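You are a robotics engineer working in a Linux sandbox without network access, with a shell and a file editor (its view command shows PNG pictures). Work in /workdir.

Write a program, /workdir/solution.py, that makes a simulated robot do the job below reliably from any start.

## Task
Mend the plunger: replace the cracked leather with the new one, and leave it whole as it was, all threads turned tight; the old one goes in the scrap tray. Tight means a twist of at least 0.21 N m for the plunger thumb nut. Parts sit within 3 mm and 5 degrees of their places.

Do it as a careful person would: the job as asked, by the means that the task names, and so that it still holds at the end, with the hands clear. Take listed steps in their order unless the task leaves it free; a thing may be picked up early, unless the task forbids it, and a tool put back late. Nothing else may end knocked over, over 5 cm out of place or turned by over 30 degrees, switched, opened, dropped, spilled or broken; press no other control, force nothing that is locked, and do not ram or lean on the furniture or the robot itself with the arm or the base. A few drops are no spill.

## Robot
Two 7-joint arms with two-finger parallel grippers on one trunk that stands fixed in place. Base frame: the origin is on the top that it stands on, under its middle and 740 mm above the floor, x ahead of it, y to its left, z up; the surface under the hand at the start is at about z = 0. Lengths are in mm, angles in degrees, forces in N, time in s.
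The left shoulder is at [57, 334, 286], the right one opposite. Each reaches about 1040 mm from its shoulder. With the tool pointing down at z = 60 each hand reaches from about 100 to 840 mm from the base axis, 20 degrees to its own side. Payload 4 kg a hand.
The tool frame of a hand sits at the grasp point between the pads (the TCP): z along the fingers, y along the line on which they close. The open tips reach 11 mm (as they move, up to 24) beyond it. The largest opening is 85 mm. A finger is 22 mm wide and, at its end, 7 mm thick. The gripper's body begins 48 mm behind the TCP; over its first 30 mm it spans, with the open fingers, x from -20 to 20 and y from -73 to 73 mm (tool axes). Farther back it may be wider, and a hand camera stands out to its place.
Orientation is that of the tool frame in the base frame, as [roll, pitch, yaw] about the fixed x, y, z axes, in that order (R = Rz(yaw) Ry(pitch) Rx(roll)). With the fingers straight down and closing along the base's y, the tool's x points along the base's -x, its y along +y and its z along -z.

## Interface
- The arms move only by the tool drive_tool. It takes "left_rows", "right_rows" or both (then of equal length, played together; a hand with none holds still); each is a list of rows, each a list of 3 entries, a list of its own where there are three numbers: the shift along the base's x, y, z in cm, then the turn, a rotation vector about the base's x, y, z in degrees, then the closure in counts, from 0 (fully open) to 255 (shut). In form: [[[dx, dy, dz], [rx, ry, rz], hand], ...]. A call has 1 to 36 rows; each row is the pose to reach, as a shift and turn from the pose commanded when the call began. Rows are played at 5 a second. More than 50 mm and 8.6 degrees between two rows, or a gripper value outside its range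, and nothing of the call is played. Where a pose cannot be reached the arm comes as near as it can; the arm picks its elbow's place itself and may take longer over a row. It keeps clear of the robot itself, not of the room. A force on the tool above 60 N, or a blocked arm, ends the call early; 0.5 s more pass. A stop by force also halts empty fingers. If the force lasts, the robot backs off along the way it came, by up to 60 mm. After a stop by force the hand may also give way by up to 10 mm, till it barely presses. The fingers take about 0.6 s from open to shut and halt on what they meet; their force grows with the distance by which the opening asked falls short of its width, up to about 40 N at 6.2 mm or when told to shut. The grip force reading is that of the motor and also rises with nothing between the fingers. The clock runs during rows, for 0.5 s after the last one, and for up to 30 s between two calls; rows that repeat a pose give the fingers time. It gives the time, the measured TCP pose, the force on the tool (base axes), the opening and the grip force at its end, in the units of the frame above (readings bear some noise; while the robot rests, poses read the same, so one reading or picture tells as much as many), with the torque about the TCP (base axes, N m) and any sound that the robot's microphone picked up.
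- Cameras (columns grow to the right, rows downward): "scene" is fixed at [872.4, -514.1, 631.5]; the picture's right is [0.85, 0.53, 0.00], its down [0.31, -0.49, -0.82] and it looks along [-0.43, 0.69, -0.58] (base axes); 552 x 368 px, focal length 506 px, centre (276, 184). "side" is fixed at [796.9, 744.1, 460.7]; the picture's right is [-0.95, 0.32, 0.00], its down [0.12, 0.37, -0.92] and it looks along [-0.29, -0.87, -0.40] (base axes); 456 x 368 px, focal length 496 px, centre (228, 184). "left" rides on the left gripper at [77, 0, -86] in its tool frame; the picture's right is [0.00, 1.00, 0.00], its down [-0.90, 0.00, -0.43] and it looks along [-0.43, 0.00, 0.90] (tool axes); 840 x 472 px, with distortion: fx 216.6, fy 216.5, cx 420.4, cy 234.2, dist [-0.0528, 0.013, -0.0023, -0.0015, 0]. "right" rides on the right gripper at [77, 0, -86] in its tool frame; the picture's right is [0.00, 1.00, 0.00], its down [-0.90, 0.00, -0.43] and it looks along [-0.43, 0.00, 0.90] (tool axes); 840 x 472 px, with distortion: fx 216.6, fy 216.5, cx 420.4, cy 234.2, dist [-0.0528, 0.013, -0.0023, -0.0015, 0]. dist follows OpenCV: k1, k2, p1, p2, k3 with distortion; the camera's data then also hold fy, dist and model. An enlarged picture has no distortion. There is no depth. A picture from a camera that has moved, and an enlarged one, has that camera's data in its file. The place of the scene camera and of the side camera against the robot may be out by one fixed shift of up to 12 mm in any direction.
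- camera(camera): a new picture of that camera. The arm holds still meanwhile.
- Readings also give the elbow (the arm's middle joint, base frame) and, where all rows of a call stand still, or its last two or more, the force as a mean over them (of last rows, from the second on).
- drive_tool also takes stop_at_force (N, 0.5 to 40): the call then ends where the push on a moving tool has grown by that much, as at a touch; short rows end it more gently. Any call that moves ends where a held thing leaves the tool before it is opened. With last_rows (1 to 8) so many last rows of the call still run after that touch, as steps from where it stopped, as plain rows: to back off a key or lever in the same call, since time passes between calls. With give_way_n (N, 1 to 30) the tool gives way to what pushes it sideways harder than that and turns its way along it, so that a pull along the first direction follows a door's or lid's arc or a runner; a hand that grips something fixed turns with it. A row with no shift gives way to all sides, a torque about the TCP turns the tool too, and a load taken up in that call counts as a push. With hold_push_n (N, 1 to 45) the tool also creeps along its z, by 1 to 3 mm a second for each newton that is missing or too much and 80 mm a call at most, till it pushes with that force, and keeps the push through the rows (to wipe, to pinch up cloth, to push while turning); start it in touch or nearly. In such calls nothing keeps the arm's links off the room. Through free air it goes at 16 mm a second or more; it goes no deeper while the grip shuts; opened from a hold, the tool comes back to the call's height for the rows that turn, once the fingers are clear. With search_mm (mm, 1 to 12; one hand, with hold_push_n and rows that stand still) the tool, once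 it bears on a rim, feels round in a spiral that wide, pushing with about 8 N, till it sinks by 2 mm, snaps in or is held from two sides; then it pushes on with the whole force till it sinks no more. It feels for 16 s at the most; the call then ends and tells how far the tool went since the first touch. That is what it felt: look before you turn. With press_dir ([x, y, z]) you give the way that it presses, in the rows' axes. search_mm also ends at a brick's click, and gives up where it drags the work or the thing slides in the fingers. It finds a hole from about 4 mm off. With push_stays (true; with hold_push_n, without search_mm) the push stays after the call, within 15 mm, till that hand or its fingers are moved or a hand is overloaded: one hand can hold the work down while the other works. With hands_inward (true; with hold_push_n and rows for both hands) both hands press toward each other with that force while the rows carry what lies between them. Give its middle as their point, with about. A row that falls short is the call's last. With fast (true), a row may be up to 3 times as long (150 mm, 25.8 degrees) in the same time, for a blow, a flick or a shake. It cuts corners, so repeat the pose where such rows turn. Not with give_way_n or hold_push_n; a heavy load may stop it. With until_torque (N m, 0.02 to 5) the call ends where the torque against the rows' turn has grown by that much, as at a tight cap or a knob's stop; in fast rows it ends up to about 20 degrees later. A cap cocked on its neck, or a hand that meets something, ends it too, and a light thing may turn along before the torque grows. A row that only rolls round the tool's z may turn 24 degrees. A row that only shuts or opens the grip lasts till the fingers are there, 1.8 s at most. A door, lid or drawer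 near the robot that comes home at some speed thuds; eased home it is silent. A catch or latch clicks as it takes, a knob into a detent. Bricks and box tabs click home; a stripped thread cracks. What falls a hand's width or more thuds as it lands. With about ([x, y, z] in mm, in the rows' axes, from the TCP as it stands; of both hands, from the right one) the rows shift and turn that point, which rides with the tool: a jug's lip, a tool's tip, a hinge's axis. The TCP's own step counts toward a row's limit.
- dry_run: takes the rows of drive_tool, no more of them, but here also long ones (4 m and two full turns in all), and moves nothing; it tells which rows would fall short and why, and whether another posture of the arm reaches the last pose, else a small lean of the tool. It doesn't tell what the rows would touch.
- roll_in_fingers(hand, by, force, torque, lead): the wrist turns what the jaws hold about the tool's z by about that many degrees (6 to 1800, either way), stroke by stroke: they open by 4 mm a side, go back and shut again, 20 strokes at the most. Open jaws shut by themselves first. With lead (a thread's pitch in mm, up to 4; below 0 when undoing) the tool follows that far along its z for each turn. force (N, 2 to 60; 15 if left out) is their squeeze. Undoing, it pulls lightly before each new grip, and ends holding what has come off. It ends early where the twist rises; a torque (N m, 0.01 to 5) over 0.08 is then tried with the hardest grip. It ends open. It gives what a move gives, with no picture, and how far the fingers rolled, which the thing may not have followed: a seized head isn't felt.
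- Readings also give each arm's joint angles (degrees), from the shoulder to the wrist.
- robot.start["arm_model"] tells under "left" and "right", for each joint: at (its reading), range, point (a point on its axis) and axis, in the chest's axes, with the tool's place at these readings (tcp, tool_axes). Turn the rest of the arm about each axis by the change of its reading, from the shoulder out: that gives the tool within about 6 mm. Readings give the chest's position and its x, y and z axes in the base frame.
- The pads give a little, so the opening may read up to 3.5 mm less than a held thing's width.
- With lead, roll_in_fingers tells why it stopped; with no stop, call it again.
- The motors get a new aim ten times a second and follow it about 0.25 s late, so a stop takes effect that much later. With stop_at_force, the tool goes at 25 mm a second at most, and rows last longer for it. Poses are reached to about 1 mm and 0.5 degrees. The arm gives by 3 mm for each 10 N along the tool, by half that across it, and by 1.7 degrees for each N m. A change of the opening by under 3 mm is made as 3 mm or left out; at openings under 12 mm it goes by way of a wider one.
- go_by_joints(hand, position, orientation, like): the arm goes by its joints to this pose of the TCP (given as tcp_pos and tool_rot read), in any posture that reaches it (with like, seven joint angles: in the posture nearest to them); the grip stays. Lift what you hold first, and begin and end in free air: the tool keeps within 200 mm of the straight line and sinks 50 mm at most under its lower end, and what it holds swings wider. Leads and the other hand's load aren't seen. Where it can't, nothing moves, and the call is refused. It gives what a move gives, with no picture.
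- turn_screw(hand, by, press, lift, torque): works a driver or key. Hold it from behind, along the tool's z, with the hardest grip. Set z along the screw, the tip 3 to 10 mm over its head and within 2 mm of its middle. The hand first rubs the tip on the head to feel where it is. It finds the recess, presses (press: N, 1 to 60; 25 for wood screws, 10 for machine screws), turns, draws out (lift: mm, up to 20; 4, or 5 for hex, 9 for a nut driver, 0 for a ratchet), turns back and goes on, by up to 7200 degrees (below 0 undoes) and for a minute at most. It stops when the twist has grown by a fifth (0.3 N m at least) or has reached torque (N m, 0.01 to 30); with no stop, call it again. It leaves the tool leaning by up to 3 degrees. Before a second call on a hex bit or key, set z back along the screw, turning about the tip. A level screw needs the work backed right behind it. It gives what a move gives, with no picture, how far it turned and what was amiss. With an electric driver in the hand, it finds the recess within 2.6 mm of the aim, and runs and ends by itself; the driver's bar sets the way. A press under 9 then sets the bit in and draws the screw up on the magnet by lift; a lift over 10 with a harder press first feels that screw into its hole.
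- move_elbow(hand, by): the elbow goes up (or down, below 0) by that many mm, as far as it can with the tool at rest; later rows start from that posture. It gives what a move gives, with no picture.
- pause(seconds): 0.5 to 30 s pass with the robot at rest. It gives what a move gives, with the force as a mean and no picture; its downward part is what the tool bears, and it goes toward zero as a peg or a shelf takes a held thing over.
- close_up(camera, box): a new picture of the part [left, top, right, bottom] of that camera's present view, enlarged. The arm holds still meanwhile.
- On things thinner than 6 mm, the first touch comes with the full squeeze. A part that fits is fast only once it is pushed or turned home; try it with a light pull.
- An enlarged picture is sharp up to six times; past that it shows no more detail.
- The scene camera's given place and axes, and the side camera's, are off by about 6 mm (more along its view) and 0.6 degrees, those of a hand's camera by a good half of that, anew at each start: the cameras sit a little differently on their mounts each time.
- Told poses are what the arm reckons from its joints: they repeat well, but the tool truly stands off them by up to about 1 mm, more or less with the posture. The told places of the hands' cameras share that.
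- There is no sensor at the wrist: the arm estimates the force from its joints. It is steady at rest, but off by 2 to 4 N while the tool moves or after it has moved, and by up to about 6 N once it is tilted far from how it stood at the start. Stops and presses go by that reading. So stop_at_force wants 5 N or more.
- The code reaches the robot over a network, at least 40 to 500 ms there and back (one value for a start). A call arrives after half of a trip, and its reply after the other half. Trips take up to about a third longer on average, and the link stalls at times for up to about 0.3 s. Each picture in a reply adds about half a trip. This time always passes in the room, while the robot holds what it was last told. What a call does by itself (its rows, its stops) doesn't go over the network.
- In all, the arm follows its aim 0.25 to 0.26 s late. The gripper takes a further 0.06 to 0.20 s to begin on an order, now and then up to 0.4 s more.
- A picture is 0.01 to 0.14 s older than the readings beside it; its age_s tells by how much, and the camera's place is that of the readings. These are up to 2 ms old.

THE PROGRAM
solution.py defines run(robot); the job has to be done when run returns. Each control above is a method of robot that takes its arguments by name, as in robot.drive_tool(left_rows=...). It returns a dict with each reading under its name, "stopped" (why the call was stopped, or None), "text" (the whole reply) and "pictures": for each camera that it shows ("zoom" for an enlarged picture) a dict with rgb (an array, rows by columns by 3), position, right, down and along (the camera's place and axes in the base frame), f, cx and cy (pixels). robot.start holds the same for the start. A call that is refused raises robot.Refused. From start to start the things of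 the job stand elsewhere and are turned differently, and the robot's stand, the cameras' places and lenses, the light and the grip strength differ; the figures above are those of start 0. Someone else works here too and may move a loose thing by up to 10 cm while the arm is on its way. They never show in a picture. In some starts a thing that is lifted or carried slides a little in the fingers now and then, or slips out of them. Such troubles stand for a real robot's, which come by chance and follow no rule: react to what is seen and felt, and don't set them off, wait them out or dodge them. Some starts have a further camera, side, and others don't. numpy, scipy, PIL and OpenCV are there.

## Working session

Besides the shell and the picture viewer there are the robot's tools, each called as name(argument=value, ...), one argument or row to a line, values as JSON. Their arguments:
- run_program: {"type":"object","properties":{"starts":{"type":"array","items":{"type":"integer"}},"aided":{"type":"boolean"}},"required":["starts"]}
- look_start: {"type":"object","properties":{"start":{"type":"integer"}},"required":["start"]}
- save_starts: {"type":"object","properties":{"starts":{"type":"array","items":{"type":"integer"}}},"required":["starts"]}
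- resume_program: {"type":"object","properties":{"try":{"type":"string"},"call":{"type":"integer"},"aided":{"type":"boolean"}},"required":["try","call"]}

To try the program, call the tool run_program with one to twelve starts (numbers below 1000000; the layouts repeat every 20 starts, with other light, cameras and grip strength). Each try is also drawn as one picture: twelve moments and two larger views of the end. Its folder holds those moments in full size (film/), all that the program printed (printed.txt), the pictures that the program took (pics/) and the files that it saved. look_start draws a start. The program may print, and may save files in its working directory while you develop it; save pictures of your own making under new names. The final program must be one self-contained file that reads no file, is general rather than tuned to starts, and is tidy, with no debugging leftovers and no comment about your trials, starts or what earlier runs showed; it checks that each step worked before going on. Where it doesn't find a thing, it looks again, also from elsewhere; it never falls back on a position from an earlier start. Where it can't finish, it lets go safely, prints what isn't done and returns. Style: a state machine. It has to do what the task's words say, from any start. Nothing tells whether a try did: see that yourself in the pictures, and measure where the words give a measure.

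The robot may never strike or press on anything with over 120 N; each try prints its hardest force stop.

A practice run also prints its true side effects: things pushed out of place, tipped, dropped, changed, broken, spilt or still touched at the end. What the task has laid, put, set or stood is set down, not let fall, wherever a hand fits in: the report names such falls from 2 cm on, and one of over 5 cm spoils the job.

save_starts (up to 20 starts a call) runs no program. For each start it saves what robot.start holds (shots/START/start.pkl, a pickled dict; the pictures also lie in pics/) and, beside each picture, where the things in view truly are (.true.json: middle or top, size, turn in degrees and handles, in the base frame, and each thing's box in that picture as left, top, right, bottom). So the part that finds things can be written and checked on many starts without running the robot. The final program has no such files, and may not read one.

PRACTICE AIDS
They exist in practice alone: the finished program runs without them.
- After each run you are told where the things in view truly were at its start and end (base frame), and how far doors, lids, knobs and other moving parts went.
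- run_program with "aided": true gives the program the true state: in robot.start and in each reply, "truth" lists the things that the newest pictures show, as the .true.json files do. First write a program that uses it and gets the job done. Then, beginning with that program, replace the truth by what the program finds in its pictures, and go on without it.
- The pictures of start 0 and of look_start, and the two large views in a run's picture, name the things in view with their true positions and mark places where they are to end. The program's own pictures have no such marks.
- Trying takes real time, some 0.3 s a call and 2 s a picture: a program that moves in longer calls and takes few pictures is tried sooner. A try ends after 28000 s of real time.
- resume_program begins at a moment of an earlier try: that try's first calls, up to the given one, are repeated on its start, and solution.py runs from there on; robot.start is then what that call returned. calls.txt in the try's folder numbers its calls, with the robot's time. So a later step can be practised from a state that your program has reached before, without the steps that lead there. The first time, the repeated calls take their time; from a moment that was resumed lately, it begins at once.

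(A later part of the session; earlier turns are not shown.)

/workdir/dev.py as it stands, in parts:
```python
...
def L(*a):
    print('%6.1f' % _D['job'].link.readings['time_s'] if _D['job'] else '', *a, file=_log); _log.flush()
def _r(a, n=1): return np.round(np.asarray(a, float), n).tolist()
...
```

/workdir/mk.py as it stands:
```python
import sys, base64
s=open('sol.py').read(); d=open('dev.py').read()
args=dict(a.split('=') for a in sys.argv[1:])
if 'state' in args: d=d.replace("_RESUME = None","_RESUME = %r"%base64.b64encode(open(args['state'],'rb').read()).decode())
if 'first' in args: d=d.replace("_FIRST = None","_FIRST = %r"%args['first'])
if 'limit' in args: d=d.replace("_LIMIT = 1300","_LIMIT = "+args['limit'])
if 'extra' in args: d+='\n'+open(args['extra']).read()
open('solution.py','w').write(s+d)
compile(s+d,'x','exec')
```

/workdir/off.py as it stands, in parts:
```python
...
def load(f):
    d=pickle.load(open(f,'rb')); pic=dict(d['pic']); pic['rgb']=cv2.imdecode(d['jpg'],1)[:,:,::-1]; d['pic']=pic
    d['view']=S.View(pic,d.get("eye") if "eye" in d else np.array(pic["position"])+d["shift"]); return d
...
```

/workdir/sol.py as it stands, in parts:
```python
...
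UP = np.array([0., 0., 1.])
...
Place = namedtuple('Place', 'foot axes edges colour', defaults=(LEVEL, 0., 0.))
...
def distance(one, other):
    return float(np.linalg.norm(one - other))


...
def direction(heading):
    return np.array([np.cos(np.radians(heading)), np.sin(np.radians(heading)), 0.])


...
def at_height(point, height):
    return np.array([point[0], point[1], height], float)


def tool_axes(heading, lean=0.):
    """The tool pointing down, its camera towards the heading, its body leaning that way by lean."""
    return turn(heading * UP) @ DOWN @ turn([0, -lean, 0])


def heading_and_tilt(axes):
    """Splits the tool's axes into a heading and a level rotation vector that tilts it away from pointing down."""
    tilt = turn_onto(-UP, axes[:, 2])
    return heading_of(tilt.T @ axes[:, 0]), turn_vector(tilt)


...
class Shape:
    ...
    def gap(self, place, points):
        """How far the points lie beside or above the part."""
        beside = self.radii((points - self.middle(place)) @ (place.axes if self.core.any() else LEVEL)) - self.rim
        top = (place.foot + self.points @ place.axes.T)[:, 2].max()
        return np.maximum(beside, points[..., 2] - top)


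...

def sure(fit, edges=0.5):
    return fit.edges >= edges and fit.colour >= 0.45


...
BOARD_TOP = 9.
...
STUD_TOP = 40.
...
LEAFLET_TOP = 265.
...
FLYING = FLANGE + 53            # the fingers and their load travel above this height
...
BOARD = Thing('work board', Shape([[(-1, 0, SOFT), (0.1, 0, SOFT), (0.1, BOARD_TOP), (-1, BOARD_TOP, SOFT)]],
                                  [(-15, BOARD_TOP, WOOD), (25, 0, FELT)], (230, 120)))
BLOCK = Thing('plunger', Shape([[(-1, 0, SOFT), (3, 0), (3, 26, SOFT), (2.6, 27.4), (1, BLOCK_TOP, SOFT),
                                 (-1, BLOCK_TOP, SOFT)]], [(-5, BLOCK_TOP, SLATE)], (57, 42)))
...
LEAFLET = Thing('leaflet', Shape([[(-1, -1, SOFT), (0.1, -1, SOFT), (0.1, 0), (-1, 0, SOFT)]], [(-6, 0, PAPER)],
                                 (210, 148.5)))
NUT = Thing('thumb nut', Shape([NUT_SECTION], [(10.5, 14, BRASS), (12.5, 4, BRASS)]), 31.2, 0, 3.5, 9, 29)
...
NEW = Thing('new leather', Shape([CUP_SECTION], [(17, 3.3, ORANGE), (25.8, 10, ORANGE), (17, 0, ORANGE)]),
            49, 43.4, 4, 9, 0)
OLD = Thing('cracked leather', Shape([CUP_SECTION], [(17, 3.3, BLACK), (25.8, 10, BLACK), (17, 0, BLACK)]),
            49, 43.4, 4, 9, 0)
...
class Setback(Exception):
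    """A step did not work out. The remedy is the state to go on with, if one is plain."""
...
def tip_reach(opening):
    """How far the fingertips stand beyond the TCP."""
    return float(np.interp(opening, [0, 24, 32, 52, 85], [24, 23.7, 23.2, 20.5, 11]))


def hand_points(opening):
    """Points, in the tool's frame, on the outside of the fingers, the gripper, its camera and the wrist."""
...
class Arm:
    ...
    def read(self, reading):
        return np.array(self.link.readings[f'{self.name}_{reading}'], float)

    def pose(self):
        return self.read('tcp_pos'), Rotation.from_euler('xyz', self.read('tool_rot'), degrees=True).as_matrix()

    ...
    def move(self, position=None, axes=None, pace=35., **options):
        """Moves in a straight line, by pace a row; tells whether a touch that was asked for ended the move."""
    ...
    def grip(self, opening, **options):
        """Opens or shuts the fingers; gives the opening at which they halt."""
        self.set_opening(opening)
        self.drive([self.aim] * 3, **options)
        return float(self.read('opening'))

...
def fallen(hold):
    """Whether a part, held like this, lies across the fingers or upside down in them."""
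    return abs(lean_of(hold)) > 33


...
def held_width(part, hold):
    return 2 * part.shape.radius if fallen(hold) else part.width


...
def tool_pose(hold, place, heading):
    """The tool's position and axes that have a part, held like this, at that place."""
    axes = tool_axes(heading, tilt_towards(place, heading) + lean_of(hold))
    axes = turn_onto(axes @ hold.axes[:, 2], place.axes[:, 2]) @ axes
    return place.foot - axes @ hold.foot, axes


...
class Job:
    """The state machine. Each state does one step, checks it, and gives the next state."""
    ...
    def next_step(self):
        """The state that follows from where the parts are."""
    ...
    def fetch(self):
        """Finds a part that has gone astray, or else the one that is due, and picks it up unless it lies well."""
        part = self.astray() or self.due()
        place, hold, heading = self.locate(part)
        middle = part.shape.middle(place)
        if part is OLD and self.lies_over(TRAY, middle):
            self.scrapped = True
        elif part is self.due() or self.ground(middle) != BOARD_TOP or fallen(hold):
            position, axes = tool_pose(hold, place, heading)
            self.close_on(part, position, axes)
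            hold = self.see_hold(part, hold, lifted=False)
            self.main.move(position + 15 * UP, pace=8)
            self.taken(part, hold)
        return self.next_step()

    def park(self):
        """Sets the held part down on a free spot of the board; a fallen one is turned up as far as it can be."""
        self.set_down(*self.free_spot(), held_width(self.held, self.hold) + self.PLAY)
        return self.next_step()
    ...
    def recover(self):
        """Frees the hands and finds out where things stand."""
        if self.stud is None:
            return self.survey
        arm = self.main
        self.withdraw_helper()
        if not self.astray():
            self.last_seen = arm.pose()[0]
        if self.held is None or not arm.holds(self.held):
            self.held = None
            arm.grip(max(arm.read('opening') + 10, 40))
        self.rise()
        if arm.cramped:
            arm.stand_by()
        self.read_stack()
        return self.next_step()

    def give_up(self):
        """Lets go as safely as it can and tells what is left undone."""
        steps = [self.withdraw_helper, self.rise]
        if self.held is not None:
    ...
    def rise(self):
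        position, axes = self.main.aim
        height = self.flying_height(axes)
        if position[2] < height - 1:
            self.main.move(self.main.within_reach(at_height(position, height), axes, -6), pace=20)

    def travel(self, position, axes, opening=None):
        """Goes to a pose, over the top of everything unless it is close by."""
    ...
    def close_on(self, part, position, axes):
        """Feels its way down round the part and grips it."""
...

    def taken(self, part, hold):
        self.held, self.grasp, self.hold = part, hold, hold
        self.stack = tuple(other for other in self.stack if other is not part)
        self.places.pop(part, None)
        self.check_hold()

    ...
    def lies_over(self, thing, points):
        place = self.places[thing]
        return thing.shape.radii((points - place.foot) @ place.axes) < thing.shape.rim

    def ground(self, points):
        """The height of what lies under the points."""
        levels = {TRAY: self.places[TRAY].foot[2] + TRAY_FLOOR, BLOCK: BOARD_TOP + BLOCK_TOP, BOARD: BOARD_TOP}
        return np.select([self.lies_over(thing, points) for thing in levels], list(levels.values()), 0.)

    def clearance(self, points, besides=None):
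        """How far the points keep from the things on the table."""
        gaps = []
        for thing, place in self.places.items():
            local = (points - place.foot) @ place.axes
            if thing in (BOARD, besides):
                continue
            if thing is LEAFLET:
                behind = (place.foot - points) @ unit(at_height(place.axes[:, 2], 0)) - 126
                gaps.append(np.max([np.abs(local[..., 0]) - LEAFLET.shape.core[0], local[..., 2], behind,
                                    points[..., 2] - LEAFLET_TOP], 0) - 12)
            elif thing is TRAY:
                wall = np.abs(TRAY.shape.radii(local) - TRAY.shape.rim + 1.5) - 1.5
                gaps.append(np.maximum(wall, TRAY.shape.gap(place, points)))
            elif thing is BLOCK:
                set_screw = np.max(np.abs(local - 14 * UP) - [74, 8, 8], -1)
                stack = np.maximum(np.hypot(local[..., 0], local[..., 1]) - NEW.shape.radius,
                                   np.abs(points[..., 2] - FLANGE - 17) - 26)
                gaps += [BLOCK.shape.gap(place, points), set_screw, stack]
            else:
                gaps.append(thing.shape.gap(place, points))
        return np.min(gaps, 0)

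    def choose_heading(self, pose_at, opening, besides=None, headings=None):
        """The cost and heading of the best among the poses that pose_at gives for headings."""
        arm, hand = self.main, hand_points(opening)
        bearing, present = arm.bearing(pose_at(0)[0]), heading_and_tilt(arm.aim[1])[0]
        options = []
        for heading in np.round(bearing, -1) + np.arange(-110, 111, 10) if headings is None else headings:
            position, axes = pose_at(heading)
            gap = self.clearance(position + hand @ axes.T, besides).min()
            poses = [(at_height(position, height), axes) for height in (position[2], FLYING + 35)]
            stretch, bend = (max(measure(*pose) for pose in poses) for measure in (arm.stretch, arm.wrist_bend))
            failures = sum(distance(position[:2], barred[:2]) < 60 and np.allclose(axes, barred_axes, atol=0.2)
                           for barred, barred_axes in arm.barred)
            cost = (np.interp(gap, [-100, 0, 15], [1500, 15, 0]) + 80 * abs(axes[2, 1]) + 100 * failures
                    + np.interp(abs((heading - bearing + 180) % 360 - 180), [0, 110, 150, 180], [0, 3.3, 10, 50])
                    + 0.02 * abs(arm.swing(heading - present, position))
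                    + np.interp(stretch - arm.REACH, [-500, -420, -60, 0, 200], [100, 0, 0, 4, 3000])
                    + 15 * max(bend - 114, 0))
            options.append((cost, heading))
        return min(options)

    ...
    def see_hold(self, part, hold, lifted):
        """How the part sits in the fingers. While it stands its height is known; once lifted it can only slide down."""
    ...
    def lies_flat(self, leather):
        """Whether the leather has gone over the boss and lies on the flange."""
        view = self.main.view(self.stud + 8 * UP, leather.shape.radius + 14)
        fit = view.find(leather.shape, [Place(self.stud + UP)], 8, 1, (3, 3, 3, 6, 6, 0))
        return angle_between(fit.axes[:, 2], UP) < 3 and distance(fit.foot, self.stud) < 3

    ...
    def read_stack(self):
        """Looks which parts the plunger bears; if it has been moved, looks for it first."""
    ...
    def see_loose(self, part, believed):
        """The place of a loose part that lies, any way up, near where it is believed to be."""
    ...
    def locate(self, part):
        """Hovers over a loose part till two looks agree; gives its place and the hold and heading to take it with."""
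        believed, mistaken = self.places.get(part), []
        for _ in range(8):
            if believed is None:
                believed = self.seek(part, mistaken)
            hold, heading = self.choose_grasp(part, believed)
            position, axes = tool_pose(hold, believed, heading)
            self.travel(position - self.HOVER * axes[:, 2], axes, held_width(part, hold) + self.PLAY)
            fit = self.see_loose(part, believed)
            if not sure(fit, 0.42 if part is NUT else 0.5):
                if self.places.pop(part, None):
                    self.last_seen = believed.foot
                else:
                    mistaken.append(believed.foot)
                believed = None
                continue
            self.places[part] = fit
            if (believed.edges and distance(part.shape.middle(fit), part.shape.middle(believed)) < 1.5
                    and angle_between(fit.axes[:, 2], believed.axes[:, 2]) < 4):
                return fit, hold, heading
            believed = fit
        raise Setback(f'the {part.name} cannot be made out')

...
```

```bash
cd /workdir; cat off.py | head -40; sed -n 135,143p runs/023_start142/log.txt | cut -c1-250; python3 - <<'E'
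import pickle,cv2,numpy as np
ims=[]
for n in (128,131,135,95):
    d=pickle.load(open('runs/023_start142/v%03d.pkl'%n,'rb'))
    im=cv2.imdecode(d['jpg'],1); ims.append(cv2.resize(im,(760,428)))
cv2.imwrite('tmp/v.png',np.vstack([np.hstack(ims[:2]),np.hstack(ims[2:])]))
E
```

```text
import pickle, glob, re, sys, importlib
import numpy as np, cv2
import sol as S
def load(f):
    d=pickle.load(open(f,'rb')); pic=dict(d['pic']); pic['rgb']=cv2.imdecode(d['jpg'],1)[:,:,::-1]; d['pic']=pic
    d['view']=S.View(pic,d.get("eye") if "eye" in d else np.array(pic["position"])+d["shift"]); return d
def overlay(d,items,scale=1.5):
    v=d['view']; im=np.ascontiguousarray(d['pic']['rgb'][:,:,::-1]); im=cv2.resize(im,None,fx=scale,fy=scale,interpolation=cv2.INTER_CUBIC)
    for (shape,place),col in zip(items,[(0,255,0),(0,0,255),(255,0,0),(255,255,0)]*3):
        P,_=shape.edges(place,v.eye)
        for u in v.pixels(P): cv2.circle(im,tuple(int(round((a+.5)*scale-.5)) for a in u),1,col,-1)
    return im
def views(run,pat):
    out=[]
    for l in open(run+'/log.txt'):
        m=re.search(r'v(\d+) find '+pat,l)
        if m: out.append(run+'/v%s.pkl'%m.group(1))
    return out
 428.9     #129 driv r [385.2, -15.2, 135.6] [180.0, 0.0, -10.0] F [0.0, 0.2, -0.9] Tz 0.06 o 36.8 g 0.0 j [39, 30, -6, 99, 4, 50, -57]  
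 429.9     #130 driv r [384.9, -15.0, 101.4] [180.0, 0.0, -10.0] F [-0.3, -0.3, 0.9] Tz 0.18 o 36.8 g 0.0 j [39, 34, -6, 101, 4, 44, -58]  
 429.9   v131 loose spreader [397.4, -21.8, 24.9] tilt 112 e0.61 c0.92 err [-2.8, 72.7, -3.9] 111
 433.6     #132 driv r [385.6, -14.7, 135.2] [-180.0, 0.0, -10.0] F [0.3, 0.3, -0.1] Tz 0.15 o 36.8 g 0.0 j [39, 30, -6, 99, 4, 49, -57]  
 435.4     #133 driv r [437.6, -31.1, 137.5] [-180.0, 30.0, -12.0] F [-0.5, 1.3, -2.5] Tz 0.25 o 54.8 g 0.2 j [20, 50, -12, 69, -10, 83, -39]  
 436.5     #134 driv r [439.9, -29.0, 83.9] [-179.0, 30.0, -12.0] F [2.0, 0.0, 5.0] Tz 0.07 o 55.5 g 1.9 j [20, 54, -12, 72, -9, 76, -37]  
 436.5   v135 loose spreader [410.8, -42.3, 45.0] tilt 24 e0.31 c0.60 err [-6.5, 55.2, 32.9] 111
 439.9     #136 driv r [437.6, -30.1, 135.9] [-180.0, 30.0, -12.0] F [-0.7, 1.0, -2.8] Tz 0.09 o 54.8 g 0.1 j [20, 50, -12, 69, -10, 83, -39]  
 443.0     #137 driv r [338.9, -74.9, 239.2] [180.0, -0.0, 42.0] F [1.2, 0.5, 0.2] Tz -0.12 o 54.8 g 0.0 j [23, 15, -24, 103, 7, 62, -8]  
```

View /workdir/tmp/v.png

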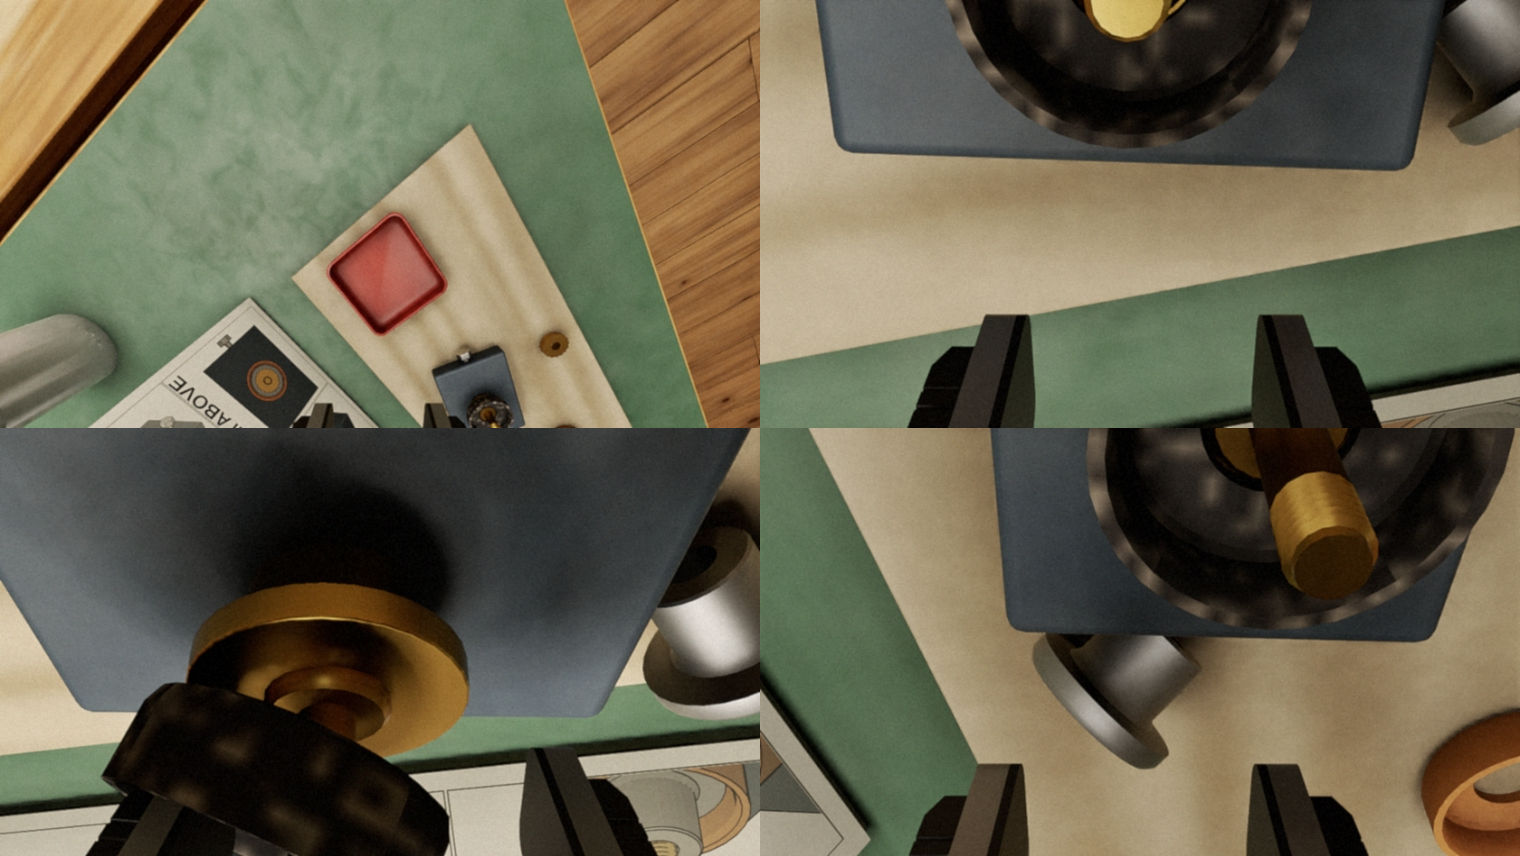

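```bash
cd /workdir; sed -n 82,94p runs/023_start142/log.txt | cut -c1-420; grep -l -E "left the tool|slipped out" runs/0{1,2}*/log.txt | tr '\n' ' '; echo; grep -h -E "SETBACK.*(left the tool|slipped out)|Setback" runs/0{19,20,21,22,23}*/printed.txt | grep -v purpose | cut -c1-150 | sort | uniq -c | sort -rn | head -30
```

```text
 330.8     #79 driv l [431.7, 61.8, 325.6] [180.0, 50.0, 100.0] F [0.3, 0.0, -0.5] Tz -0.48 o 75.2 g 0.1 j [-31, 14, -45, 112, -50, 48, -78]  
 335.4     #80 driv l [400.0, 380.6, 380.6] [-180.0, 0.0, 8.0] F [-0.2, -1.3, 0.3] Tz -0.06 o 75.2 g 0.0 j [-47, 7, -44, 87, 5, 87, -4]  
 335.4   v081 hold spreader lifted [10.8, 0.0, 39.7] lean 20.0 moved [0.0, 0.0, 0.0] e0.72 err [1.0, 0.2, 0.2] 0
 336.6     #82 driv r [447.4, -27.2, 152.2] [-180.0, 20.0, -80.0] F [-1.2, 2.2, -2.7] Tz 0.01 o 22.0 g 41.6 j [32, 30, 8, 100, -32, 48, -83]  
 337.8     #83 driv r [434.1, -64.7, 152.2] [180.0, 20.0, -80.0] F [-1.3, 1.6, -1.8] Tz -0.08 o 22.0 g 41.6 j [28, 27, 8, 105, -32, 48, -78]  
 337.8 DROP spreader at [-13.1, -37.5, 22.1]
 339.1     #84 driv r [434.1, -64.5, 152.2] [180.0, 20.0, -80.0] F [-1.2, 1.6, -0.7] Tz -0.08 o 29.5 g 0.0 j [28, 27, 8, 105, -32, 48, -78]  
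 340.7     #85 driv r [434.1, -64.5, 152.1] [180.0, 20.0, -80.0] F [-1.3, 1.6, -0.7] Tz -0.08 o 0.0 g 33.6 j [28, 27, 8, 105, -32, 48, -78]  
 340.7 STATE recover call 85 ['cracked leather'] spreader
 342.3     #86 driv r [434.1, -64.5, 152.1] [180.0, 20.0, -80.0] F [-1.2, 1.6, -0.7] Tz -0.07 o 40.0 g 0.0 j [28, 27, 8, 105, -32, 48, -78]  
 346.8     #87 driv r [446.7, -23.6, 138.8] [-180.0, -0.0, 39.0] F [-1.4, -0.2, 0.9] Tz 0.24 o 40.0 g 0.0 j [31, 35, -10, 91, 6, 54, -5]  
 346.8   stack ['cracked leather'] [446.4, -23.6, 58.0] ['1:0.76/0.98', '2:0.61/0.85', '0:0.62/0.43'] cam [78.7, -0.9, -87.2]
 346.8 STATE fetch call 88 ['cracked leather'] None
runs/017_start40/log.txt runs/019_start73/log.txt runs/019_start74/log.txt runs/020_start92/log.txt runs/020_start98/log.txt runs/021_start117/log.txt runs/022_start134/log.txt runs/022_start135/log.txt runs/023_start140/log.txt runs/023_start143/log.txt runs/023_start144/log.txt 
     42 Setback in "survey": the right hand fell short of its aim
     30 Setback in "fetch": the new leather cannot be made out
     22 Setback in "recover": the right hand fell short of its aim
     18 Setback in "fit": the spreader stopped 36 mm above its seat
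     16 Setback in "scrap": the cracked leather did not come to stand where it should
     15 Setback in "recover": the left hand fell short of its aim
     15 Setback in "fetch": the thumb nut cannot be made out
     12 Setback in "recover": the plunger cannot be made out
     11 Setback in "fit": the right hand fell short of its aim
     10 Setback in "fit": the left hand fell short of its aim
      9 Setback in "fit": the new leather does not lie flat on the flange
      7 Setback in "fit": the spreader stopped 37 mm above its seat
      6 Setback in "pull_spreader": the left hand fell short of its aim
      6 Setback in "fetch": the left hand fell short of its aim
      6 Setback in "fetch": the cracked leather cannot be made out
      5 Setback in "fit": the plunger cannot be made out
      4 Setback in "unscrew": the nut is not between the fingers
      4 Setback in "fit": the plunger bears nothing
      4 Setback in "fetch": the spreader cannot be made out
      3 Setback in "screw_down": the nut is not between the fingers
      3 Setback in "gauge": the left hand fell short of its aim
      2 Setback in "unscrew": the thumb nut cannot be made out in the fingers
      2 Setback in "park": stopped in row 4 (right hand): the held thing left the tool; the commanded pose is now the measured one
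      2 Setback in "fit": stopped in row 6 (right hand): the held thing left the tool; the commanded pose is now the measured one
      2 Setback in "fetch": the fingers met something on their way to the spreader
      2 Setback in "fetch": stopped in row 3 (left hand): the held thing left the tool; the commanded pose is now the measured one
      1 Setback in "scrap": the cracked leather is not in the tray
      1 Setback in "pull_spreader": stopped in row 7 (right hand): the held thing left the tool; the commanded pose is now the measured one
      1 Setback in "pull_spreader": stopped in row 17 (left hand): the force on the tool passed its limit at 89 N (the readings are from after the stop); the 
      1 Setback in "pull_spreader": stopped in row 17 (left hand): the force on the tool passed its limit at 87 N (the readings are from after the stop); the 
```

```bash
cd /workdir; for f in 017_start40 019_start73 019_start74 020_start92 020_start98 021_start117 022_start134 022_start135 023_start140 023_start143 023_start144; do echo "== $f"; grep -E "SETBACK.*(left the tool|slipped out)" runs/$f/log.txt | cut -c1-110;  grep -m2 -E " odd " runs/$f/log.txt | sed -e 's/\[(.*)\]//' | cut -c1-120; grep -m1 "  stack" runs/$f/log.txt | cut -c1-90; done; grep -l "passed its limit" runs/0{19,20,21,22,23}*/printed.txt
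```

```text
== 017_start40
 348.0   SETBACK pull_spreader stopped in row 17 (left hand): the held thing left the tool; the commanded pose
  48.5   stack ['cracked leather', 'spreader', 'thumb nut'] [541.8, 33.3, 58.0] ['3:0.71/0
== 019_start73
 358.2   SETBACK park stopped in row 11 (left hand): the held thing left the tool; the commanded pose is now t
  49.2   stack ['cracked leather', 'spreader', 'thumb nut'] [584.6, 92.1, 58.0] ['3:0.73/0
== 019_start74
 395.6   SETBACK pull_spreader stopped in row 7 (right hand): the held thing left the tool; the commanded pose
  52.8   stack ['cracked leather', 'spreader', 'thumb nut'] [616.9, -168.6, 58.0] ['3:0.75
== 020_start92
 297.0   SETBACK park stopped in row 4 (right hand): the held thing left the tool; the commanded pose is now t
 782.6   SETBACK fit stopped in row 6 (right hand): the held thing left the tool; the commanded pose is now th
  52.5   stack ['cracked leather', 'spreader', 'thumb nut'] [559.6, -104.5, 58.0] ['3:0.70
== 020_start98
 760.9   SETBACK fit stopped in row 4 (left hand): the held thing left the tool; the commanded pose is now the
  53.0   stack ['cracked leather', 'spreader', 'thumb nut'] [603.6, 109.1, 58.0] ['3:0.69/
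== 021_start117
 301.0   SETBACK park stopped in row 4 (right hand): the held thing left the tool; the commanded pose is now t
 310.4   v064 odd thumb nut  true [458.0, -39.0, 16.0] 0
  52.2   stack ['cracked leather', 'spreader', 'thumb nut'] [578.0, -50.4, 58.0] ['3:0.74/
== 022_start134
 498.4   SETBACK aim_at_stud stopped in row 6 (right hand): the held thing left the tool; the commanded pose i
 498.4   SETBACK fit stopped in row 6 (right hand): the held thing left the tool; the commanded pose is now th
 505.7   v161 odd spreader  true [495.0, -243.0, 22.0] 0
  84.1   stack ['cracked leather', 'spreader', 'thumb nut'] [616.2, -168.8, 58.0] ['3:0.74
== 022_start135
 300.0   SETBACK park stopped in row 6 (left hand): the held thing left the tool; the commanded pose is now th
 511.0   SETBACK fetch stopped in row 3 (left hand): the held thing left the tool; the commanded pose is now t
 307.6   v058 odd thumb nut  true [427.0, -9.0, 16.0] 0
  54.4   stack ['cracked leather', 'spreader', 'thumb nut'] [509.8, 0.3, 58.0] ['3:0.70/0.
== 023_start140
 584.1   SETBACK fetch stopped in row 3 (left hand): the held thing left the tool; the commanded pose is now t
 345.1   v074 odd thumb nut  true [483.0, 79.0, 16.0] 0
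 488.4   v156 odd new leather  true [519.0, -106.0, 18.0] 180
  86.5   stack ['cracked leather', 'spreader', 'thumb nut'] [543.3, 31.8, 58.0] ['3:0.70/0
== 023_start143
 567.1   SETBACK aim_at_stud stopped in row 3 (right hand): the held thing left the tool; the commanded pose i
 567.1   SETBACK fit stopped in row 3 (right hand): the held thing left the tool; the commanded pose is now th
 298.9   v058 odd thumb nut  true [481.0, -42.0, 16.0] 180
 458.2   v158 odd new leather  true [540.0, -87.0, 46.0] 0
  50.3   stack ['cracked leather', 'spreader', 'thumb nut'] [562.5, -41.8, 58.0] ['3:0.73/
== 023_start144
 517.5   SETBACK aim_at_stud stopped in row 12 (right hand): the held thing left the tool; the commanded pose 
 517.5   SETBACK fit stopped in row 12 (right hand): the held thing left the tool; the commanded pose is now t
 376.3   v104 odd cracked leather  true [419.0, 108.0, 46.0] 0
 495.7   v196 odd thumb nut  true [525.0, 114.0, 16.0] 0
  48.6   stack ['cracked leather', 'spreader', 'thumb nut'] [433.7, 44.0, 58.0] ['3:0.72/0
runs/020_start94/printed.txt
```

```bash
cd /workdir; python3 - <<'E'
s=open('sol.py').read()
def rep(a,b):
    global s
    assert s.count(a)==1,(s.count(a),a)
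    s=s.replace(a,b)
rep('''def sure(fit, edges=0.5):
    return fit.edges >= edges and fit.colour >= 0.45
''','''def sure(fit, edges=0.5, colour=0.45):
    return fit.edges >= edges and fit.colour >= colour
''')
rep('''            position, axes = tool_pose(hold, place, heading)
            self.close_on(part, position, axes)
            hold = self.see_hold(part, hold, lifted=False)
''','''            position, axes = tool_pose(hold, place, heading)
            if fallen(hold) and self.room(position, axes, held_width(part, hold) + self.PLAY, part) < 1:
                return partial(self.draw_clear, part)
            self.close_on(part, position, axes)
            hold = self.see_hold(part, hold, lifted=False)
''') if False else None
rep('''            position, axes = tool_pose(hold, place, heading)
            self.close_on(part, position, axes)
            hold = self.see_hold(part, hold, lifted=False)
            self.main.move(position + 15 * UP, pace=8)
            self.taken(part, hold)
        return self.next_step()
''','''            position, axes = tool_pose(hold, place, heading)
            if fallen(hold) and self.room(position, axes, held_width(part, hold) + self.PLAY, part) < 1:
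                self.draw_clear(part, middle)
                return self.fetch
            self.close_on(part, position, axes)
            hold = self.see_hold(part, hold, lifted=False)
            self.main.move(position + 15 * UP, pace=8)
            self.taken(part, hold)
        return self.next_step()
''')
rep('''        self.read_stack()
        return self.next_step()

    def give_up''','''        self.read_stack()
        if self.stack == (NEW,) and not self.lies_flat(NEW):
            self.stack, self.last_seen = (), self.stud
        return self.next_step()

    def give_up''')
rep('''    def taken(self, part, hold):
''','''    def draw_clear(self, part, middle):
        """Pinches a fallen part that lies too close to something for a proper grip, and draws it into the open."""
        arm, opening = self.main, 2 * part.shape.radius + self.PLAY + 4
        position = at_height(middle, self.ground(middle) + tip_reach(0) + 3)
        axes = tool_axes(self.choose_heading(lambda heading: (position, tool_axes(heading)), opening, part)[1])
        ways = np.array([45 * direction(heading) for heading in range(0, 360, 20)])
        ways = ways[self.ground(middle + ways) <= self.ground(middle)]
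        way = max(ways, key=lambda way: self.clearance(middle + np.outer([0.3, 0.6, 1], way), part).sum())
        self.travel(self.clear_above(position + self.HOVER * UP, axes, opening, part), axes, opening)
        arm.move(position, axes, pace=4, stop_at_force=8)
        arm.grip(part.shut)
        arm.move(arm.aim[0] + way + 2 * UP, pace=4, stop_at_force=12)
        arm.move(arm.aim[0] - 32 * UP, pace=2, stop_at_force=6)
        arm.grip(opening)
        self.last_seen = arm.pose()[0]
        del self.places[part]
        self.rise()

    def taken(self, part, hold):
''')
rep('''            if thing in (BOARD, besides):
                continue
            if thing is LEAFLET:
''','''            if thing is besides:
                continue
            if thing is BOARD:
                gaps.append(np.where(points[..., 2] < BOARD_TOP - 1, BOARD.shape.gap(place, points), np.inf))
            elif thing is LEAFLET:
''')
rep('''    def choose_heading(self, pose_at, opening, besides=None, headings=None):
        """The cost and heading of the best among the poses that pose_at gives for headings."""
        arm, hand = self.main, hand_points(opening)
''','''    def room(self, position, axes, opening, besides=None):
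        """How far the hand, in that pose, keeps from the things on the table."""
        return self.clearance(position + hand_points(opening) @ axes.T, besides).min()

    def clear_above(self, position, axes, opening, besides):
        """The position, raised as far as the hand needs to keep clear."""
        while self.room(position, axes, opening, besides) < 10 and position[2] < LEAFLET_TOP:
            position = position + 5 * UP
        return position

    def choose_heading(self, pose_at, opening, besides=None, headings=None):
        """The cost and heading of the best among the poses that pose_at gives for headings."""
        arm = self.main
''')
rep('''            gap = self.clearance(position + hand @ axes.T, besides).min()
''','''            gap = self.room(position, axes, opening, besides)
''')
rep('''        believed, mistaken = self.places.get(part), []
        for _ in range(8):
''','''        believed, mistaken = self.places.get(part), []
        if believed is None and not self.stack and part in (OLD, NEW) and self.lies_over(BLOCK, self.last_seen):
            believed = Place(self.stud + 2 * UP)
        for _ in range(8):
''')
rep('''            position, axes = tool_pose(hold, believed, heading)
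            self.travel(position - self.HOVER * axes[:, 2], axes, held_width(part, hold) + self.PLAY)
            fit = self.see_loose(part, believed)
            if not sure(fit, 0.42 if part is NUT else 0.5):
''','''            position, axes = tool_pose(hold, believed, heading)
            opening = held_width(part, hold) + self.PLAY
            self.travel(self.clear_above(position - self.HOVER * axes[:, 2], axes, opening, part), axes, opening)
            fit = self.see_loose(part, believed)
            middle = part.shape.middle(fit)
            if not sure(fit, 0.42 if part is NUT else 0.5, 0.3) or middle[2] < self.ground(middle):
''')
rep('''            if (believed.edges and distance(part.shape.middle(fit), part.shape.middle(believed)) < 1.5
''','''            if (believed.edges and distance(middle, part.shape.middle(believed)) < 1.5
''')
open('sol.py','w').write(s)
E
cat > x4.py <<'E'
_plan = {}
def _rng(job):
    if 'rng' not in _plan:
        st = job.link.robot.start
        _plan['rng'] = np.random.default_rng(int(abs(st['left_tcp_pos'][0] * 37 + st['right_tcp_pos'][1]) * 10) + _SEED)
        k = int(_plan['rng'].integers(0, 2))
        _plan['left'] = dict(_WHICH[k])
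    return _plan['rng']
def _release(job, foot, note):
    arm = job.main
    position, axes = tool_pose(job.hold, Place(foot), heading_and_tilt(arm.aim[1])[0])
    arm.move(position, axes, pace=4)
    L('DROP', job.held.name, note, 'at', _r(foot - job.stud))
    arm.grip(arm.read('opening') + 10)
    job.rise(); arm.grip(0)
    raise Setback('dropped on purpose')
_los = Job.lower_over_stud
def _los2(self, position, axes):
    rng = _rng(self); key = self.held.name[:3]
    if _plan['left'].get(key):
        _plan['left'][key] -= 1
        d = direction(rng.uniform(0, 360))
        if key == 'new':
            self.main.move(self.main.aim[0] - 25 * UP, pace=4)
            _release(self, self.stud + 18 * UP + d * rng.uniform(3, 5), 'lowering')
        _release(self, at_height(self.stud, FLYING) + d * rng.uniform(5, 25), 'above')
    return _los(self, position, axes)
Job.lower_over_stud = _los2
_scrap = Job.scrap
@_ft.wraps(_scrap)
def _scrap2(self):
    rng = _rng(self)
    if _plan['left'].get('cra') and distance(self.main.aim[0][:2], self.stud[:2]) < 30:
        _plan['left']['cra'] -= 1
        d = direction(rng.uniform(0, 360))
        _release(self, self.stud + (STUD_TOP + 4) * UP + d * rng.uniform(3, 9), 'lifting')
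    return _scrap(self)
Job.scrap = _scrap2
_SEED = 0
_WHICH = [{'new': 1, 'thu': 1}, {'cra': 1, 'spr': 1}]
E
python3 mk.py extra=x4.py limit=1900; grep -n "def \|^$" dev.py | head -0
```

```text
(no output)
```

```bash
cd /workdir; ls runs/023_start142/s0*.pkl | tr '\n' ' '; sed -n 86,90p runs/023_start142/calls.txt | cut -c1-120; python3 mk.py state=runs/023_start142/s088.pkl limit=250
```

```text
runs/023_start142/s000.pkl runs/023_start142/s010.pkl runs/023_start142/s023.pkl runs/023_start142/s052.pkl runs/023_start142/s060.pkl runs/023_start142/s085.pkl runs/023_start142/s088.pkl 86 342.3 s drive_tool
87 346.8 s drive_tool
88 346.9 s close_up
89 349.0 s drive_tool
90 349.1 s close_up
```

resume_program(
  try="023_start142",
  call=88,
  aided=true,
)

```text
start 142: the program ran to its end; ended at 598 s after 159 calls; force stops 0; side effects: none; picture: runs/024_start142/film.png
truly, at the start (base frame, mm): plunger body middle [449.0, -17.0, 53.0], turned 78.0 degrees; new leather middle [512.0, -166.0, 18.0], turned 29.0 degrees; iron spreader middle [447.0, -23.0, 74.0], turned 78.0 degrees; plunger thumb nut middle [447.0, -23.0, 94.0], turned 78.0 degrees; cracked leather middle [447.0, -23.0, 66.0], turned 78.0 degrees; scrap top [438.0, 176.0, 13.0], turned 92.0 degrees; scrap tray middle [438.0, 176.0, 23.0], turned 92.0 degrees; plunger work board middle [474.0, 12.0, 5.0], turned 92.0 degrees; plunger leaflet middle [205.0, 34.0, 133.0], turned 93.0 degrees
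truly, at the end (base frame, mm): plunger body middle [448.0, -17.0, 53.0], turned 78.0 degrees; new leather middle [512.0, -166.0, 18.0], turned 29.0 degrees; iron spreader middle [407.0, -144.0, 24.0], turned 161.0 degrees; plunger thumb nut middle [558.0, -13.0, 16.0], turned 83.0 degrees; cracked leather middle [447.0, -23.0, 67.0], turned 78.0 degrees; scrap top [438.0, 176.0, 13.0], turned 92.0 degrees; plunger work board middle [474.0, 12.0, 5.0], turned 92.0 degrees; plunger leaflet middle [205.0, 34.0, 133.0], turned 93.0 degrees; scrap tray middle [438.0, 176.0, 23.0], turned 92.0 degrees
Setback in "fetch": the spreader cannot be made out
Setback in "fetch": the spreader cannot be made out
TIME UP
```

```bash
cd /workdir; cut -c1-210 runs/024_start142/log.txt | grep -v " odd " | sed -n 1,48p; grep -E " odd |loose" runs/024_start142/log.txt | cut -c1-200 | sed -n 1,24p
```

```text
 346.9 STATE fetch call 90 ['cracked leather'] None
 348.9     #91 driv r [369.8, -110.7, 240.5] [-180.0, 0.0, 36.0] F [0.7, 0.6, 0.1] Tz -0.04 o 40.0 g 0.0 j [26, 14, -11, 103, 2, 62, -2]  
 351.7     #93 driv r [412.1, -44.1, 299.7] [-180.0, -0.0, 39.0] F [-1.1, -0.1, -0.2] Tz 0.07 o 40.0 g 0.0 j [30, 21, -12, 82, 4, 76, -3]  
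 355.5     #95 driv r [418.0, -73.4, 136.6] [-180.0, 15.0, 80.0] F [1.4, -1.1, 0.3] Tz 0.05 o 36.8 g 0.1 j [31, 37, -16, 90, 20, 67, 23]  
 356.4     #96 driv r [417.7, -73.1, 102.6] [180.0, 15.0, 80.0] F [0.2, -1.2, 0.3] Tz 0.2 o 36.8 g 0.0 j [32, 40, -15, 92, 21, 63, 22]  
 356.4   v097 loose spreader [401.5, -101.9, 30.0] tilt 112 e0.55 c0.48 err [-0.1, 1.1, 1.2] 111
 360.2     #98 driv r [418.7, -73.5, 137.3] [180.0, 15.0, 80.0] F [0.8, -0.7, 0.4] Tz -0.14 o 36.8 g 0.0 j [31, 37, -16, 89, 20, 67, 24]  
 362.9     #99 driv r [437.2, -80.7, 137.6] [-180.0, 30.0, 30.0] F [0.7, 0.3, -0.6] Tz 0.22 o 54.8 g 0.1 j [29, 51, -6, 66, 2, 92, -5]  
 363.9     #100 driv r [436.9, -81.0, 125.4] [-180.0, 30.0, 30.0] F [1.4, -0.1, 0.0] Tz 0.15 o 54.8 g 0.1 j [29, 52, -6, 66, 2, 91, -5]  
 363.9   v101 loose spreader [415.8, -110.0, 31.0] tilt 118 e0.32 c0.79 err [7.2, -2.0, 1.0] 111
 367.4     #102 driv r [436.7, -81.0, 138.0] [-180.0, 30.0, 30.0] F [1.5, 0.0, -1.6] Tz 0.05 o 54.8 g 0.1 j [29, 51, -6, 66, 2, 92, -5]  
 369.1     #103 driv r [336.0, -146.3, 239.8] [-180.0, -0.0, 34.0] F [0.1, 0.1, -0.5] Tz -0.09 o 54.8 g 0.1 j [24, 8, -9, 111, 1, 60, -1]  
 372.2     #105 driv r [412.0, -43.9, 300.2] [-180.0, 0.0, 39.0] F [-0.6, -0.4, 0.7] Tz 0.03 o 54.8 g 0.0 j [30, 21, -11, 82, 4, 77, -3]  
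 376.0     #107 driv r [418.0, -73.4, 136.5] [-180.0, 15.0, 80.0] F [0.3, -1.2, 0.4] Tz 0.22 o 38.0 g 0.0 j [31, 37, -16, 90, 19, 67, 24]  
 376.9     #108 driv r [418.3, -73.1, 102.4] [-180.0, 15.0, 80.0] F [-0.1, -1.3, 0.6] Tz 0.1 o 38.0 g 0.1 j [32, 40, -15, 92, 20, 62, 22]  
 376.9   v109 loose spreader [401.5, -102.3, 30.0] tilt 112 e0.55 c0.42 err [-0.1, 0.8, 1.2] 111
 380.6     #110 driv r [418.7, -73.2, 136.8] [-180.0, 15.0, 80.0] F [0.8, 0.1, 0.5] Tz 0.1 o 38.0 g 0.1 j [31, 37, -16, 90, 19, 67, 24]  
 383.3     #111 driv r [437.1, -81.6, 137.2] [-180.0, 30.0, 30.0] F [1.6, -0.4, -1.5] Tz 0.08 o 54.8 g 0.1 j [29, 51, -6, 66, 2, 92, -4]  
 384.3     #112 driv r [437.3, -81.1, 125.4] [-180.0, 30.0, 30.0] F [1.3, 0.0, -1.9] Tz 0.09 o 54.8 g 0.0 j [29, 52, -6, 66, 2, 91, -4]  
 384.3   v113 loose spreader [409.5, -98.5, 30.4] tilt 105 e0.33 c0.71 err [-13.5, -7.6, 3.0] 111
 387.6     #114 driv r [436.9, -81.8, 137.9] [-180.0, 30.0, 30.0] F [1.8, -0.2, -2.3] Tz 0.09 o 54.8 g 0.1 j [29, 51, -6, 66, 2, 92, -4]  
 389.4     #115 driv r [336.4, -146.3, 239.5] [180.0, 0.0, 34.0] F [0.8, 0.4, 0.3] Tz 0.07 o 54.8 g 0.0 j [25, 8, -9, 111, 1, 60, -2]  
 392.5     #117 driv r [411.8, -43.8, 299.9] [-180.0, 0.0, 39.0] F [0.3, 0.0, 0.8] Tz 0.03 o 54.8 g 0.0 j [31, 21, -11, 82, 4, 77, -3]  
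 396.3     #119 driv r [418.6, -73.5, 137.2] [-180.0, 15.0, 80.0] F [1.0, -0.7, 0.9] Tz 0.14 o 38.0 g 0.0 j [31, 37, -16, 90, 19, 67, 24]  
 397.2     #120 driv r [418.0, -72.8, 102.6] [-180.0, 15.0, 80.0] F [0.4, -0.5, 0.3] Tz 0.1 o 38.0 g 0.1 j [32, 40, -15, 92, 20, 62, 22]  
 397.2   v121 loose spreader [401.8, -101.9, 30.1] tilt 112 e0.54 c0.48 err [0.2, 1.1, 1.2] 111
 400.9     #122 driv r [418.3, -73.0, 137.4] [-180.0, 15.0, 80.0] F [0.9, 0.7, -0.5] Tz -0.25 o 38.0 g 0.1 j [31, 37, -16, 90, 19, 67, 24]  
 403.6     #123 driv r [437.8, -81.8, 137.0] [-180.0, 30.0, 30.0] F [1.6, -0.3, -1.4] Tz 0.06 o 54.8 g 0.0 j [29, 51, -5, 66, 2, 92, -4]  
 404.6     #124 driv r [437.3, -81.0, 125.1] [-180.0, 30.0, 30.0] F [1.3, -0.7, -1.7] Tz 0.07 o 54.8 g 0.1 j [29, 52, -5, 66, 2, 91, -4]  
 404.6   v125 loose spreader [402.5, -102.8, 29.7] tilt 113 e0.63 c0.36 err [0.8, 0.3, 0.7] 111
 408.0     #126 driv r [437.2, -81.5, 137.4] [-180.0, 30.0, 30.0] F [0.6, -0.9, -2.3] Tz -0.15 o 54.8 g 0.0 j [29, 51, -5, 66, 2, 92, -4]  
 410.8     #127 driv r [413.4, -96.5, 135.4] [180.0, 0.0, 70.0] F [-0.3, -0.1, 0.4] Tz 0.06 o 58.8 g 0.0 j [21, 28, -17, 104, 11, 48, 25]  
 411.9     #128 driv r [412.9, -96.9, 91.1] [180.0, 0.0, 70.0] F [-0.1, -0.4, -0.1] Tz 0.06 o 58.8 g 0.0 j [22, 33, -15, 108, 13, 40, 23]  
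 415.5     #129 driv r [412.8, -96.2, 35.9] [180.0, 0.0, 70.0] F [-0.4, 0.4, 0.8] Tz 0.17 o 58.8 g 0.1 j [24, 39, -13, 110, 16, 32, 21]  
 417.4     #130 driv r [412.7, -95.8, 36.2] [-180.0, 0.0, 70.0] F [-0.2, 0.4, 0.7] Tz 0.26 o 40.0 g 41.8 j [24, 39, -13, 110, 16, 32, 21]  
 420.5     #131 driv r [405.0, -141.3, 38.4] [-180.0, -0.0, 70.0] F [0.7, -0.3, -0.8] Tz 0.08 o 40.0 g 42.2 j [18, 37, -13, 115, 17, 28, 25]  
 421.8     #132 driv r [405.2, -141.4, 36.3] [-180.0, 0.0, 70.0] F [0.1, -0.4, 0.9] Tz 0.11 o 40.0 g 41.3 j [18, 37, -13, 116, 17, 28, 25] stopped in row 4 (right hand): the force on the tool changed by as much
 423.3     #133 driv r [405.2, -141.4, 36.2] [-180.0, 0.0, 70.0] F [0.4, -0.2, 0.4] Tz 0.12 o 59.2 g 0.0 j [18, 37, -13, 116, 17, 28, 25]  
 425.1     #134 driv r [405.1, -140.8, 135.0] [-180.0, -0.0, 70.0] F [0.2, 0.6, -0.7] Tz 0.11 o 59.2 g 0.0 j [14, 26, -19, 110, 11, 45, 30]  
 425.1 STATE fetch call 134 ['cracked leather'] None
 427.0     #135 driv r [335.9, -179.1, 240.0] [180.0, -0.0, 29.0] F [0.5, 0.2, 0.1] Tz -0.06 o 59.2 g 0.1 j [16, 6, -13, 113, 1, 60, -1]  
 430.0     #137 driv r [404.4, -145.8, 134.5] [180.0, 0.0, 30.0] F [-0.7, -0.6, 0.8] Tz 0.12 o 38.0 g 0.1 j [19, 24, -12, 111, 7, 44, -5]  
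 431.2     #138 driv r [404.5, -145.9, 102.4] [180.0, 0.0, 30.0] F [0.3, -0.2, 0.5] Tz 0.22 o 38.0 g 0.0 j [19, 28, -11, 113, 8, 38, -6]  
 431.2   v139 loose spreader [396.7, -149.1, 29.9] tilt 112 e0.67 c0.44 err [0.3, 0.8, 1.1] 111
 433.1     #140 driv r [404.8, -145.7, 134.8] [180.0, 0.0, 30.0] F [0.4, 0.3, -0.5] Tz -0.14 o 38.0 g 0.1 j [18, 24, -12, 111, 7, 44, -5]  
 434.8     #141 driv r [432.4, -128.8, 137.7] [180.0, 30.0, 29.0] F [0.8, 0.1, -0.8] Tz 0.18 o 55.2 g 0.0 j [23, 47, -10, 74, 6, 88, -4]  
 436.0     #142 driv r [433.0, -129.1, 85.0] [180.0, 30.0, 29.0] F [1.4, -1.0, -1.1] Tz -0.06 o 55.2 g 0.0 j [23, 52, -9, 75, 6, 82, -4]  
 436.0   v143 loose spreader [401.1, -146.5, 34.9] tilt 180 e0.33 c0.73 err [-5.9, -2.5, -2.1] 111
 348.9   v092 odd spreader [(0.3, [415.0, -98.0, 9.0]), (0.15, [415.0, -78.0, 37.0]), (0.15, [442.0, -57.0, 37.0]), (0.15, [452.0, 31.0, 37.0])] true [412.0, -97.0, 24.0] 111
 351.7   v094 odd spreader [(0.49, [415.0, -90.0, 9.0]), (0.35, [327.0, -224.0, 0.0]), (0.18, [431.0, -81.0, 37.0]), (0.14, [478.0, -32.0, 37.0])] true [412.0, -97.0, 24.0] 111
 356.4   v097 loose spreader [401.5, -101.9, 30.0] tilt 112 e0.55 c0.48 err [-0.1, 1.1, 1.2] 111
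 363.9   v101 loose spreader [415.8, -110.0, 31.0] tilt 118 e0.32 c0.79 err [7.2, -2.0, 1.0] 111
 369.1   v104 odd spreader [(0.28, [415.0, -86.0, 9.0]), (0.13, [415.0, -78.0, 37.0]), (0.14, [446.0, -53.0, 37.0]), (0.15, [486.0, -200.0, 9.0])] true [412.0, -97.0, 24.0] 111
 372.2   v106 odd spreader [(0.47, [415.0, -90.0, 9.0]), (0.29, [343.0, -252.0, 0.0]), (0.2, [431.0, -81.0, 37.0]), (0.07, [456.0, 35.0, 37.0])] true [412.0, -97.0, 24.0] 111
 376.9   v109 loose spreader [401.5, -102.3, 30.0] tilt 112 e0.55 c0.42 err [-0.1, 0.8, 1.2] 111
 384.3   v113 loose spreader [409.5, -98.5, 30.4] tilt 105 e0.33 c0.71 err [-13.5, -7.6, 3.0] 111
 389.4   v116 odd spreader [(0.29, [415.0, -90.0, 9.0]), (0.15, [415.0, -78.0, 37.0]), (0.13, [442.0, -53.0, 37.0]), (0.14, [486.0, -200.0, 9.0])] true [412.0, -97.0, 24.0] 111
 392.5   v118 odd spreader [(0.33, [335.0, -252.0, 0.0]), (0.47, [415.0, -90.0, 9.0]), (0.2, [415.0, -78.0, 37.0]), (0.13, [478.0, -32.0, 37.0])] true [412.0, -97.0, 24.0] 111
 397.2   v121 loose spreader [401.8, -101.9, 30.1] tilt 112 e0.54 c0.48 err [0.2, 1.1, 1.2] 111
 404.6   v125 loose spreader [402.5, -102.8, 29.7] tilt 113 e0.63 c0.36 err [0.8, 0.3, 0.7] 111
 427.0   v136 odd spreader [(0.37, [405.0, -146.0, 9.0]), (0.18, [454.0, -53.0, 37.0]), (0.21, [315.0, -96.0, 0.0]), (0.11, [486.0, -204.0, 9.0])] true [407.0, -144.0, 24.0] 111
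 431.2   v139 loose spreader [396.7, -149.1, 29.9] tilt 112 e0.67 c0.44 err [0.3, 0.8, 1.1] 111
 436.0   v143 loose spreader [401.1, -146.5, 34.9] tilt 180 e0.33 c0.73 err [-5.9, -2.5, -2.1] 111
 441.5   v146 odd spreader [(0.58, [405.0, -146.0, 9.0]), (0.14, [458.0, -53.0, 37.0]), (0.12, [486.0, -204.0, 9.0]), (0.2, [447.0, -85.0, 37.0])] true [407.0, -144.0, 24.0] 111
 445.4   v149 loose spreader [396.9, -149.3, 29.9] tilt 112 e0.70 c0.46 err [0.5, 0.6, 1.1] 111
 450.3   v153 loose spreader [409.1, -142.5, 35.1] tilt 180 e0.31 c0.66 err [2.1, 1.5, -1.9] 111
 456.0   v156 odd spreader [(0.35, [405.0, -146.0, 9.0]), (0.14, [454.0, -53.0, 37.0]), (0.13, [422.0, -37.0, 37.0]), (0.12, [486.0, -204.0, 9.0])] true [407.0, -144.0, 24.0] 111
 458.9   v158 odd spreader [(0.31, [251.0, -406.0, 0.0]), (0.31, [409.0, -150.0, 9.0]), (0.21, [450.0, -53.0, 37.0]), (0.19, [419.0, -82.0, 9.0])] true [407.0, -144.0, 24.0] 111
 462.2   v160 odd spreader [(0.29, [340.0, -256.0, 0.0]), (0.4, [405.0, -146.0, 9.0]), (0.13, [481.0, -16.0, 37.0]), (0.07, [456.0, 35.0, 37.0])] true [407.0, -144.0, 24.0] 111
 466.6   v163 loose spreader [397.1, -149.0, 30.0] tilt 112 e0.67 c0.38 err [0.6, 0.8, 1.1] 111
 473.0   v167 loose spreader [401.5, -146.3, 35.0] tilt 180 e0.32 c0.77 err [-5.5, -2.3, -2.0] 111
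 478.7   v170 odd spreader [(0.34, [405.0, -146.0, 9.0]), (0.13, [454.0, -53.0, 37.0]), (0.12, [486.0, -204.0, 9.0]), (0.12, [422.0, -41.0, 37.0])] true [407.0, -144.0, 24.0] 111
```

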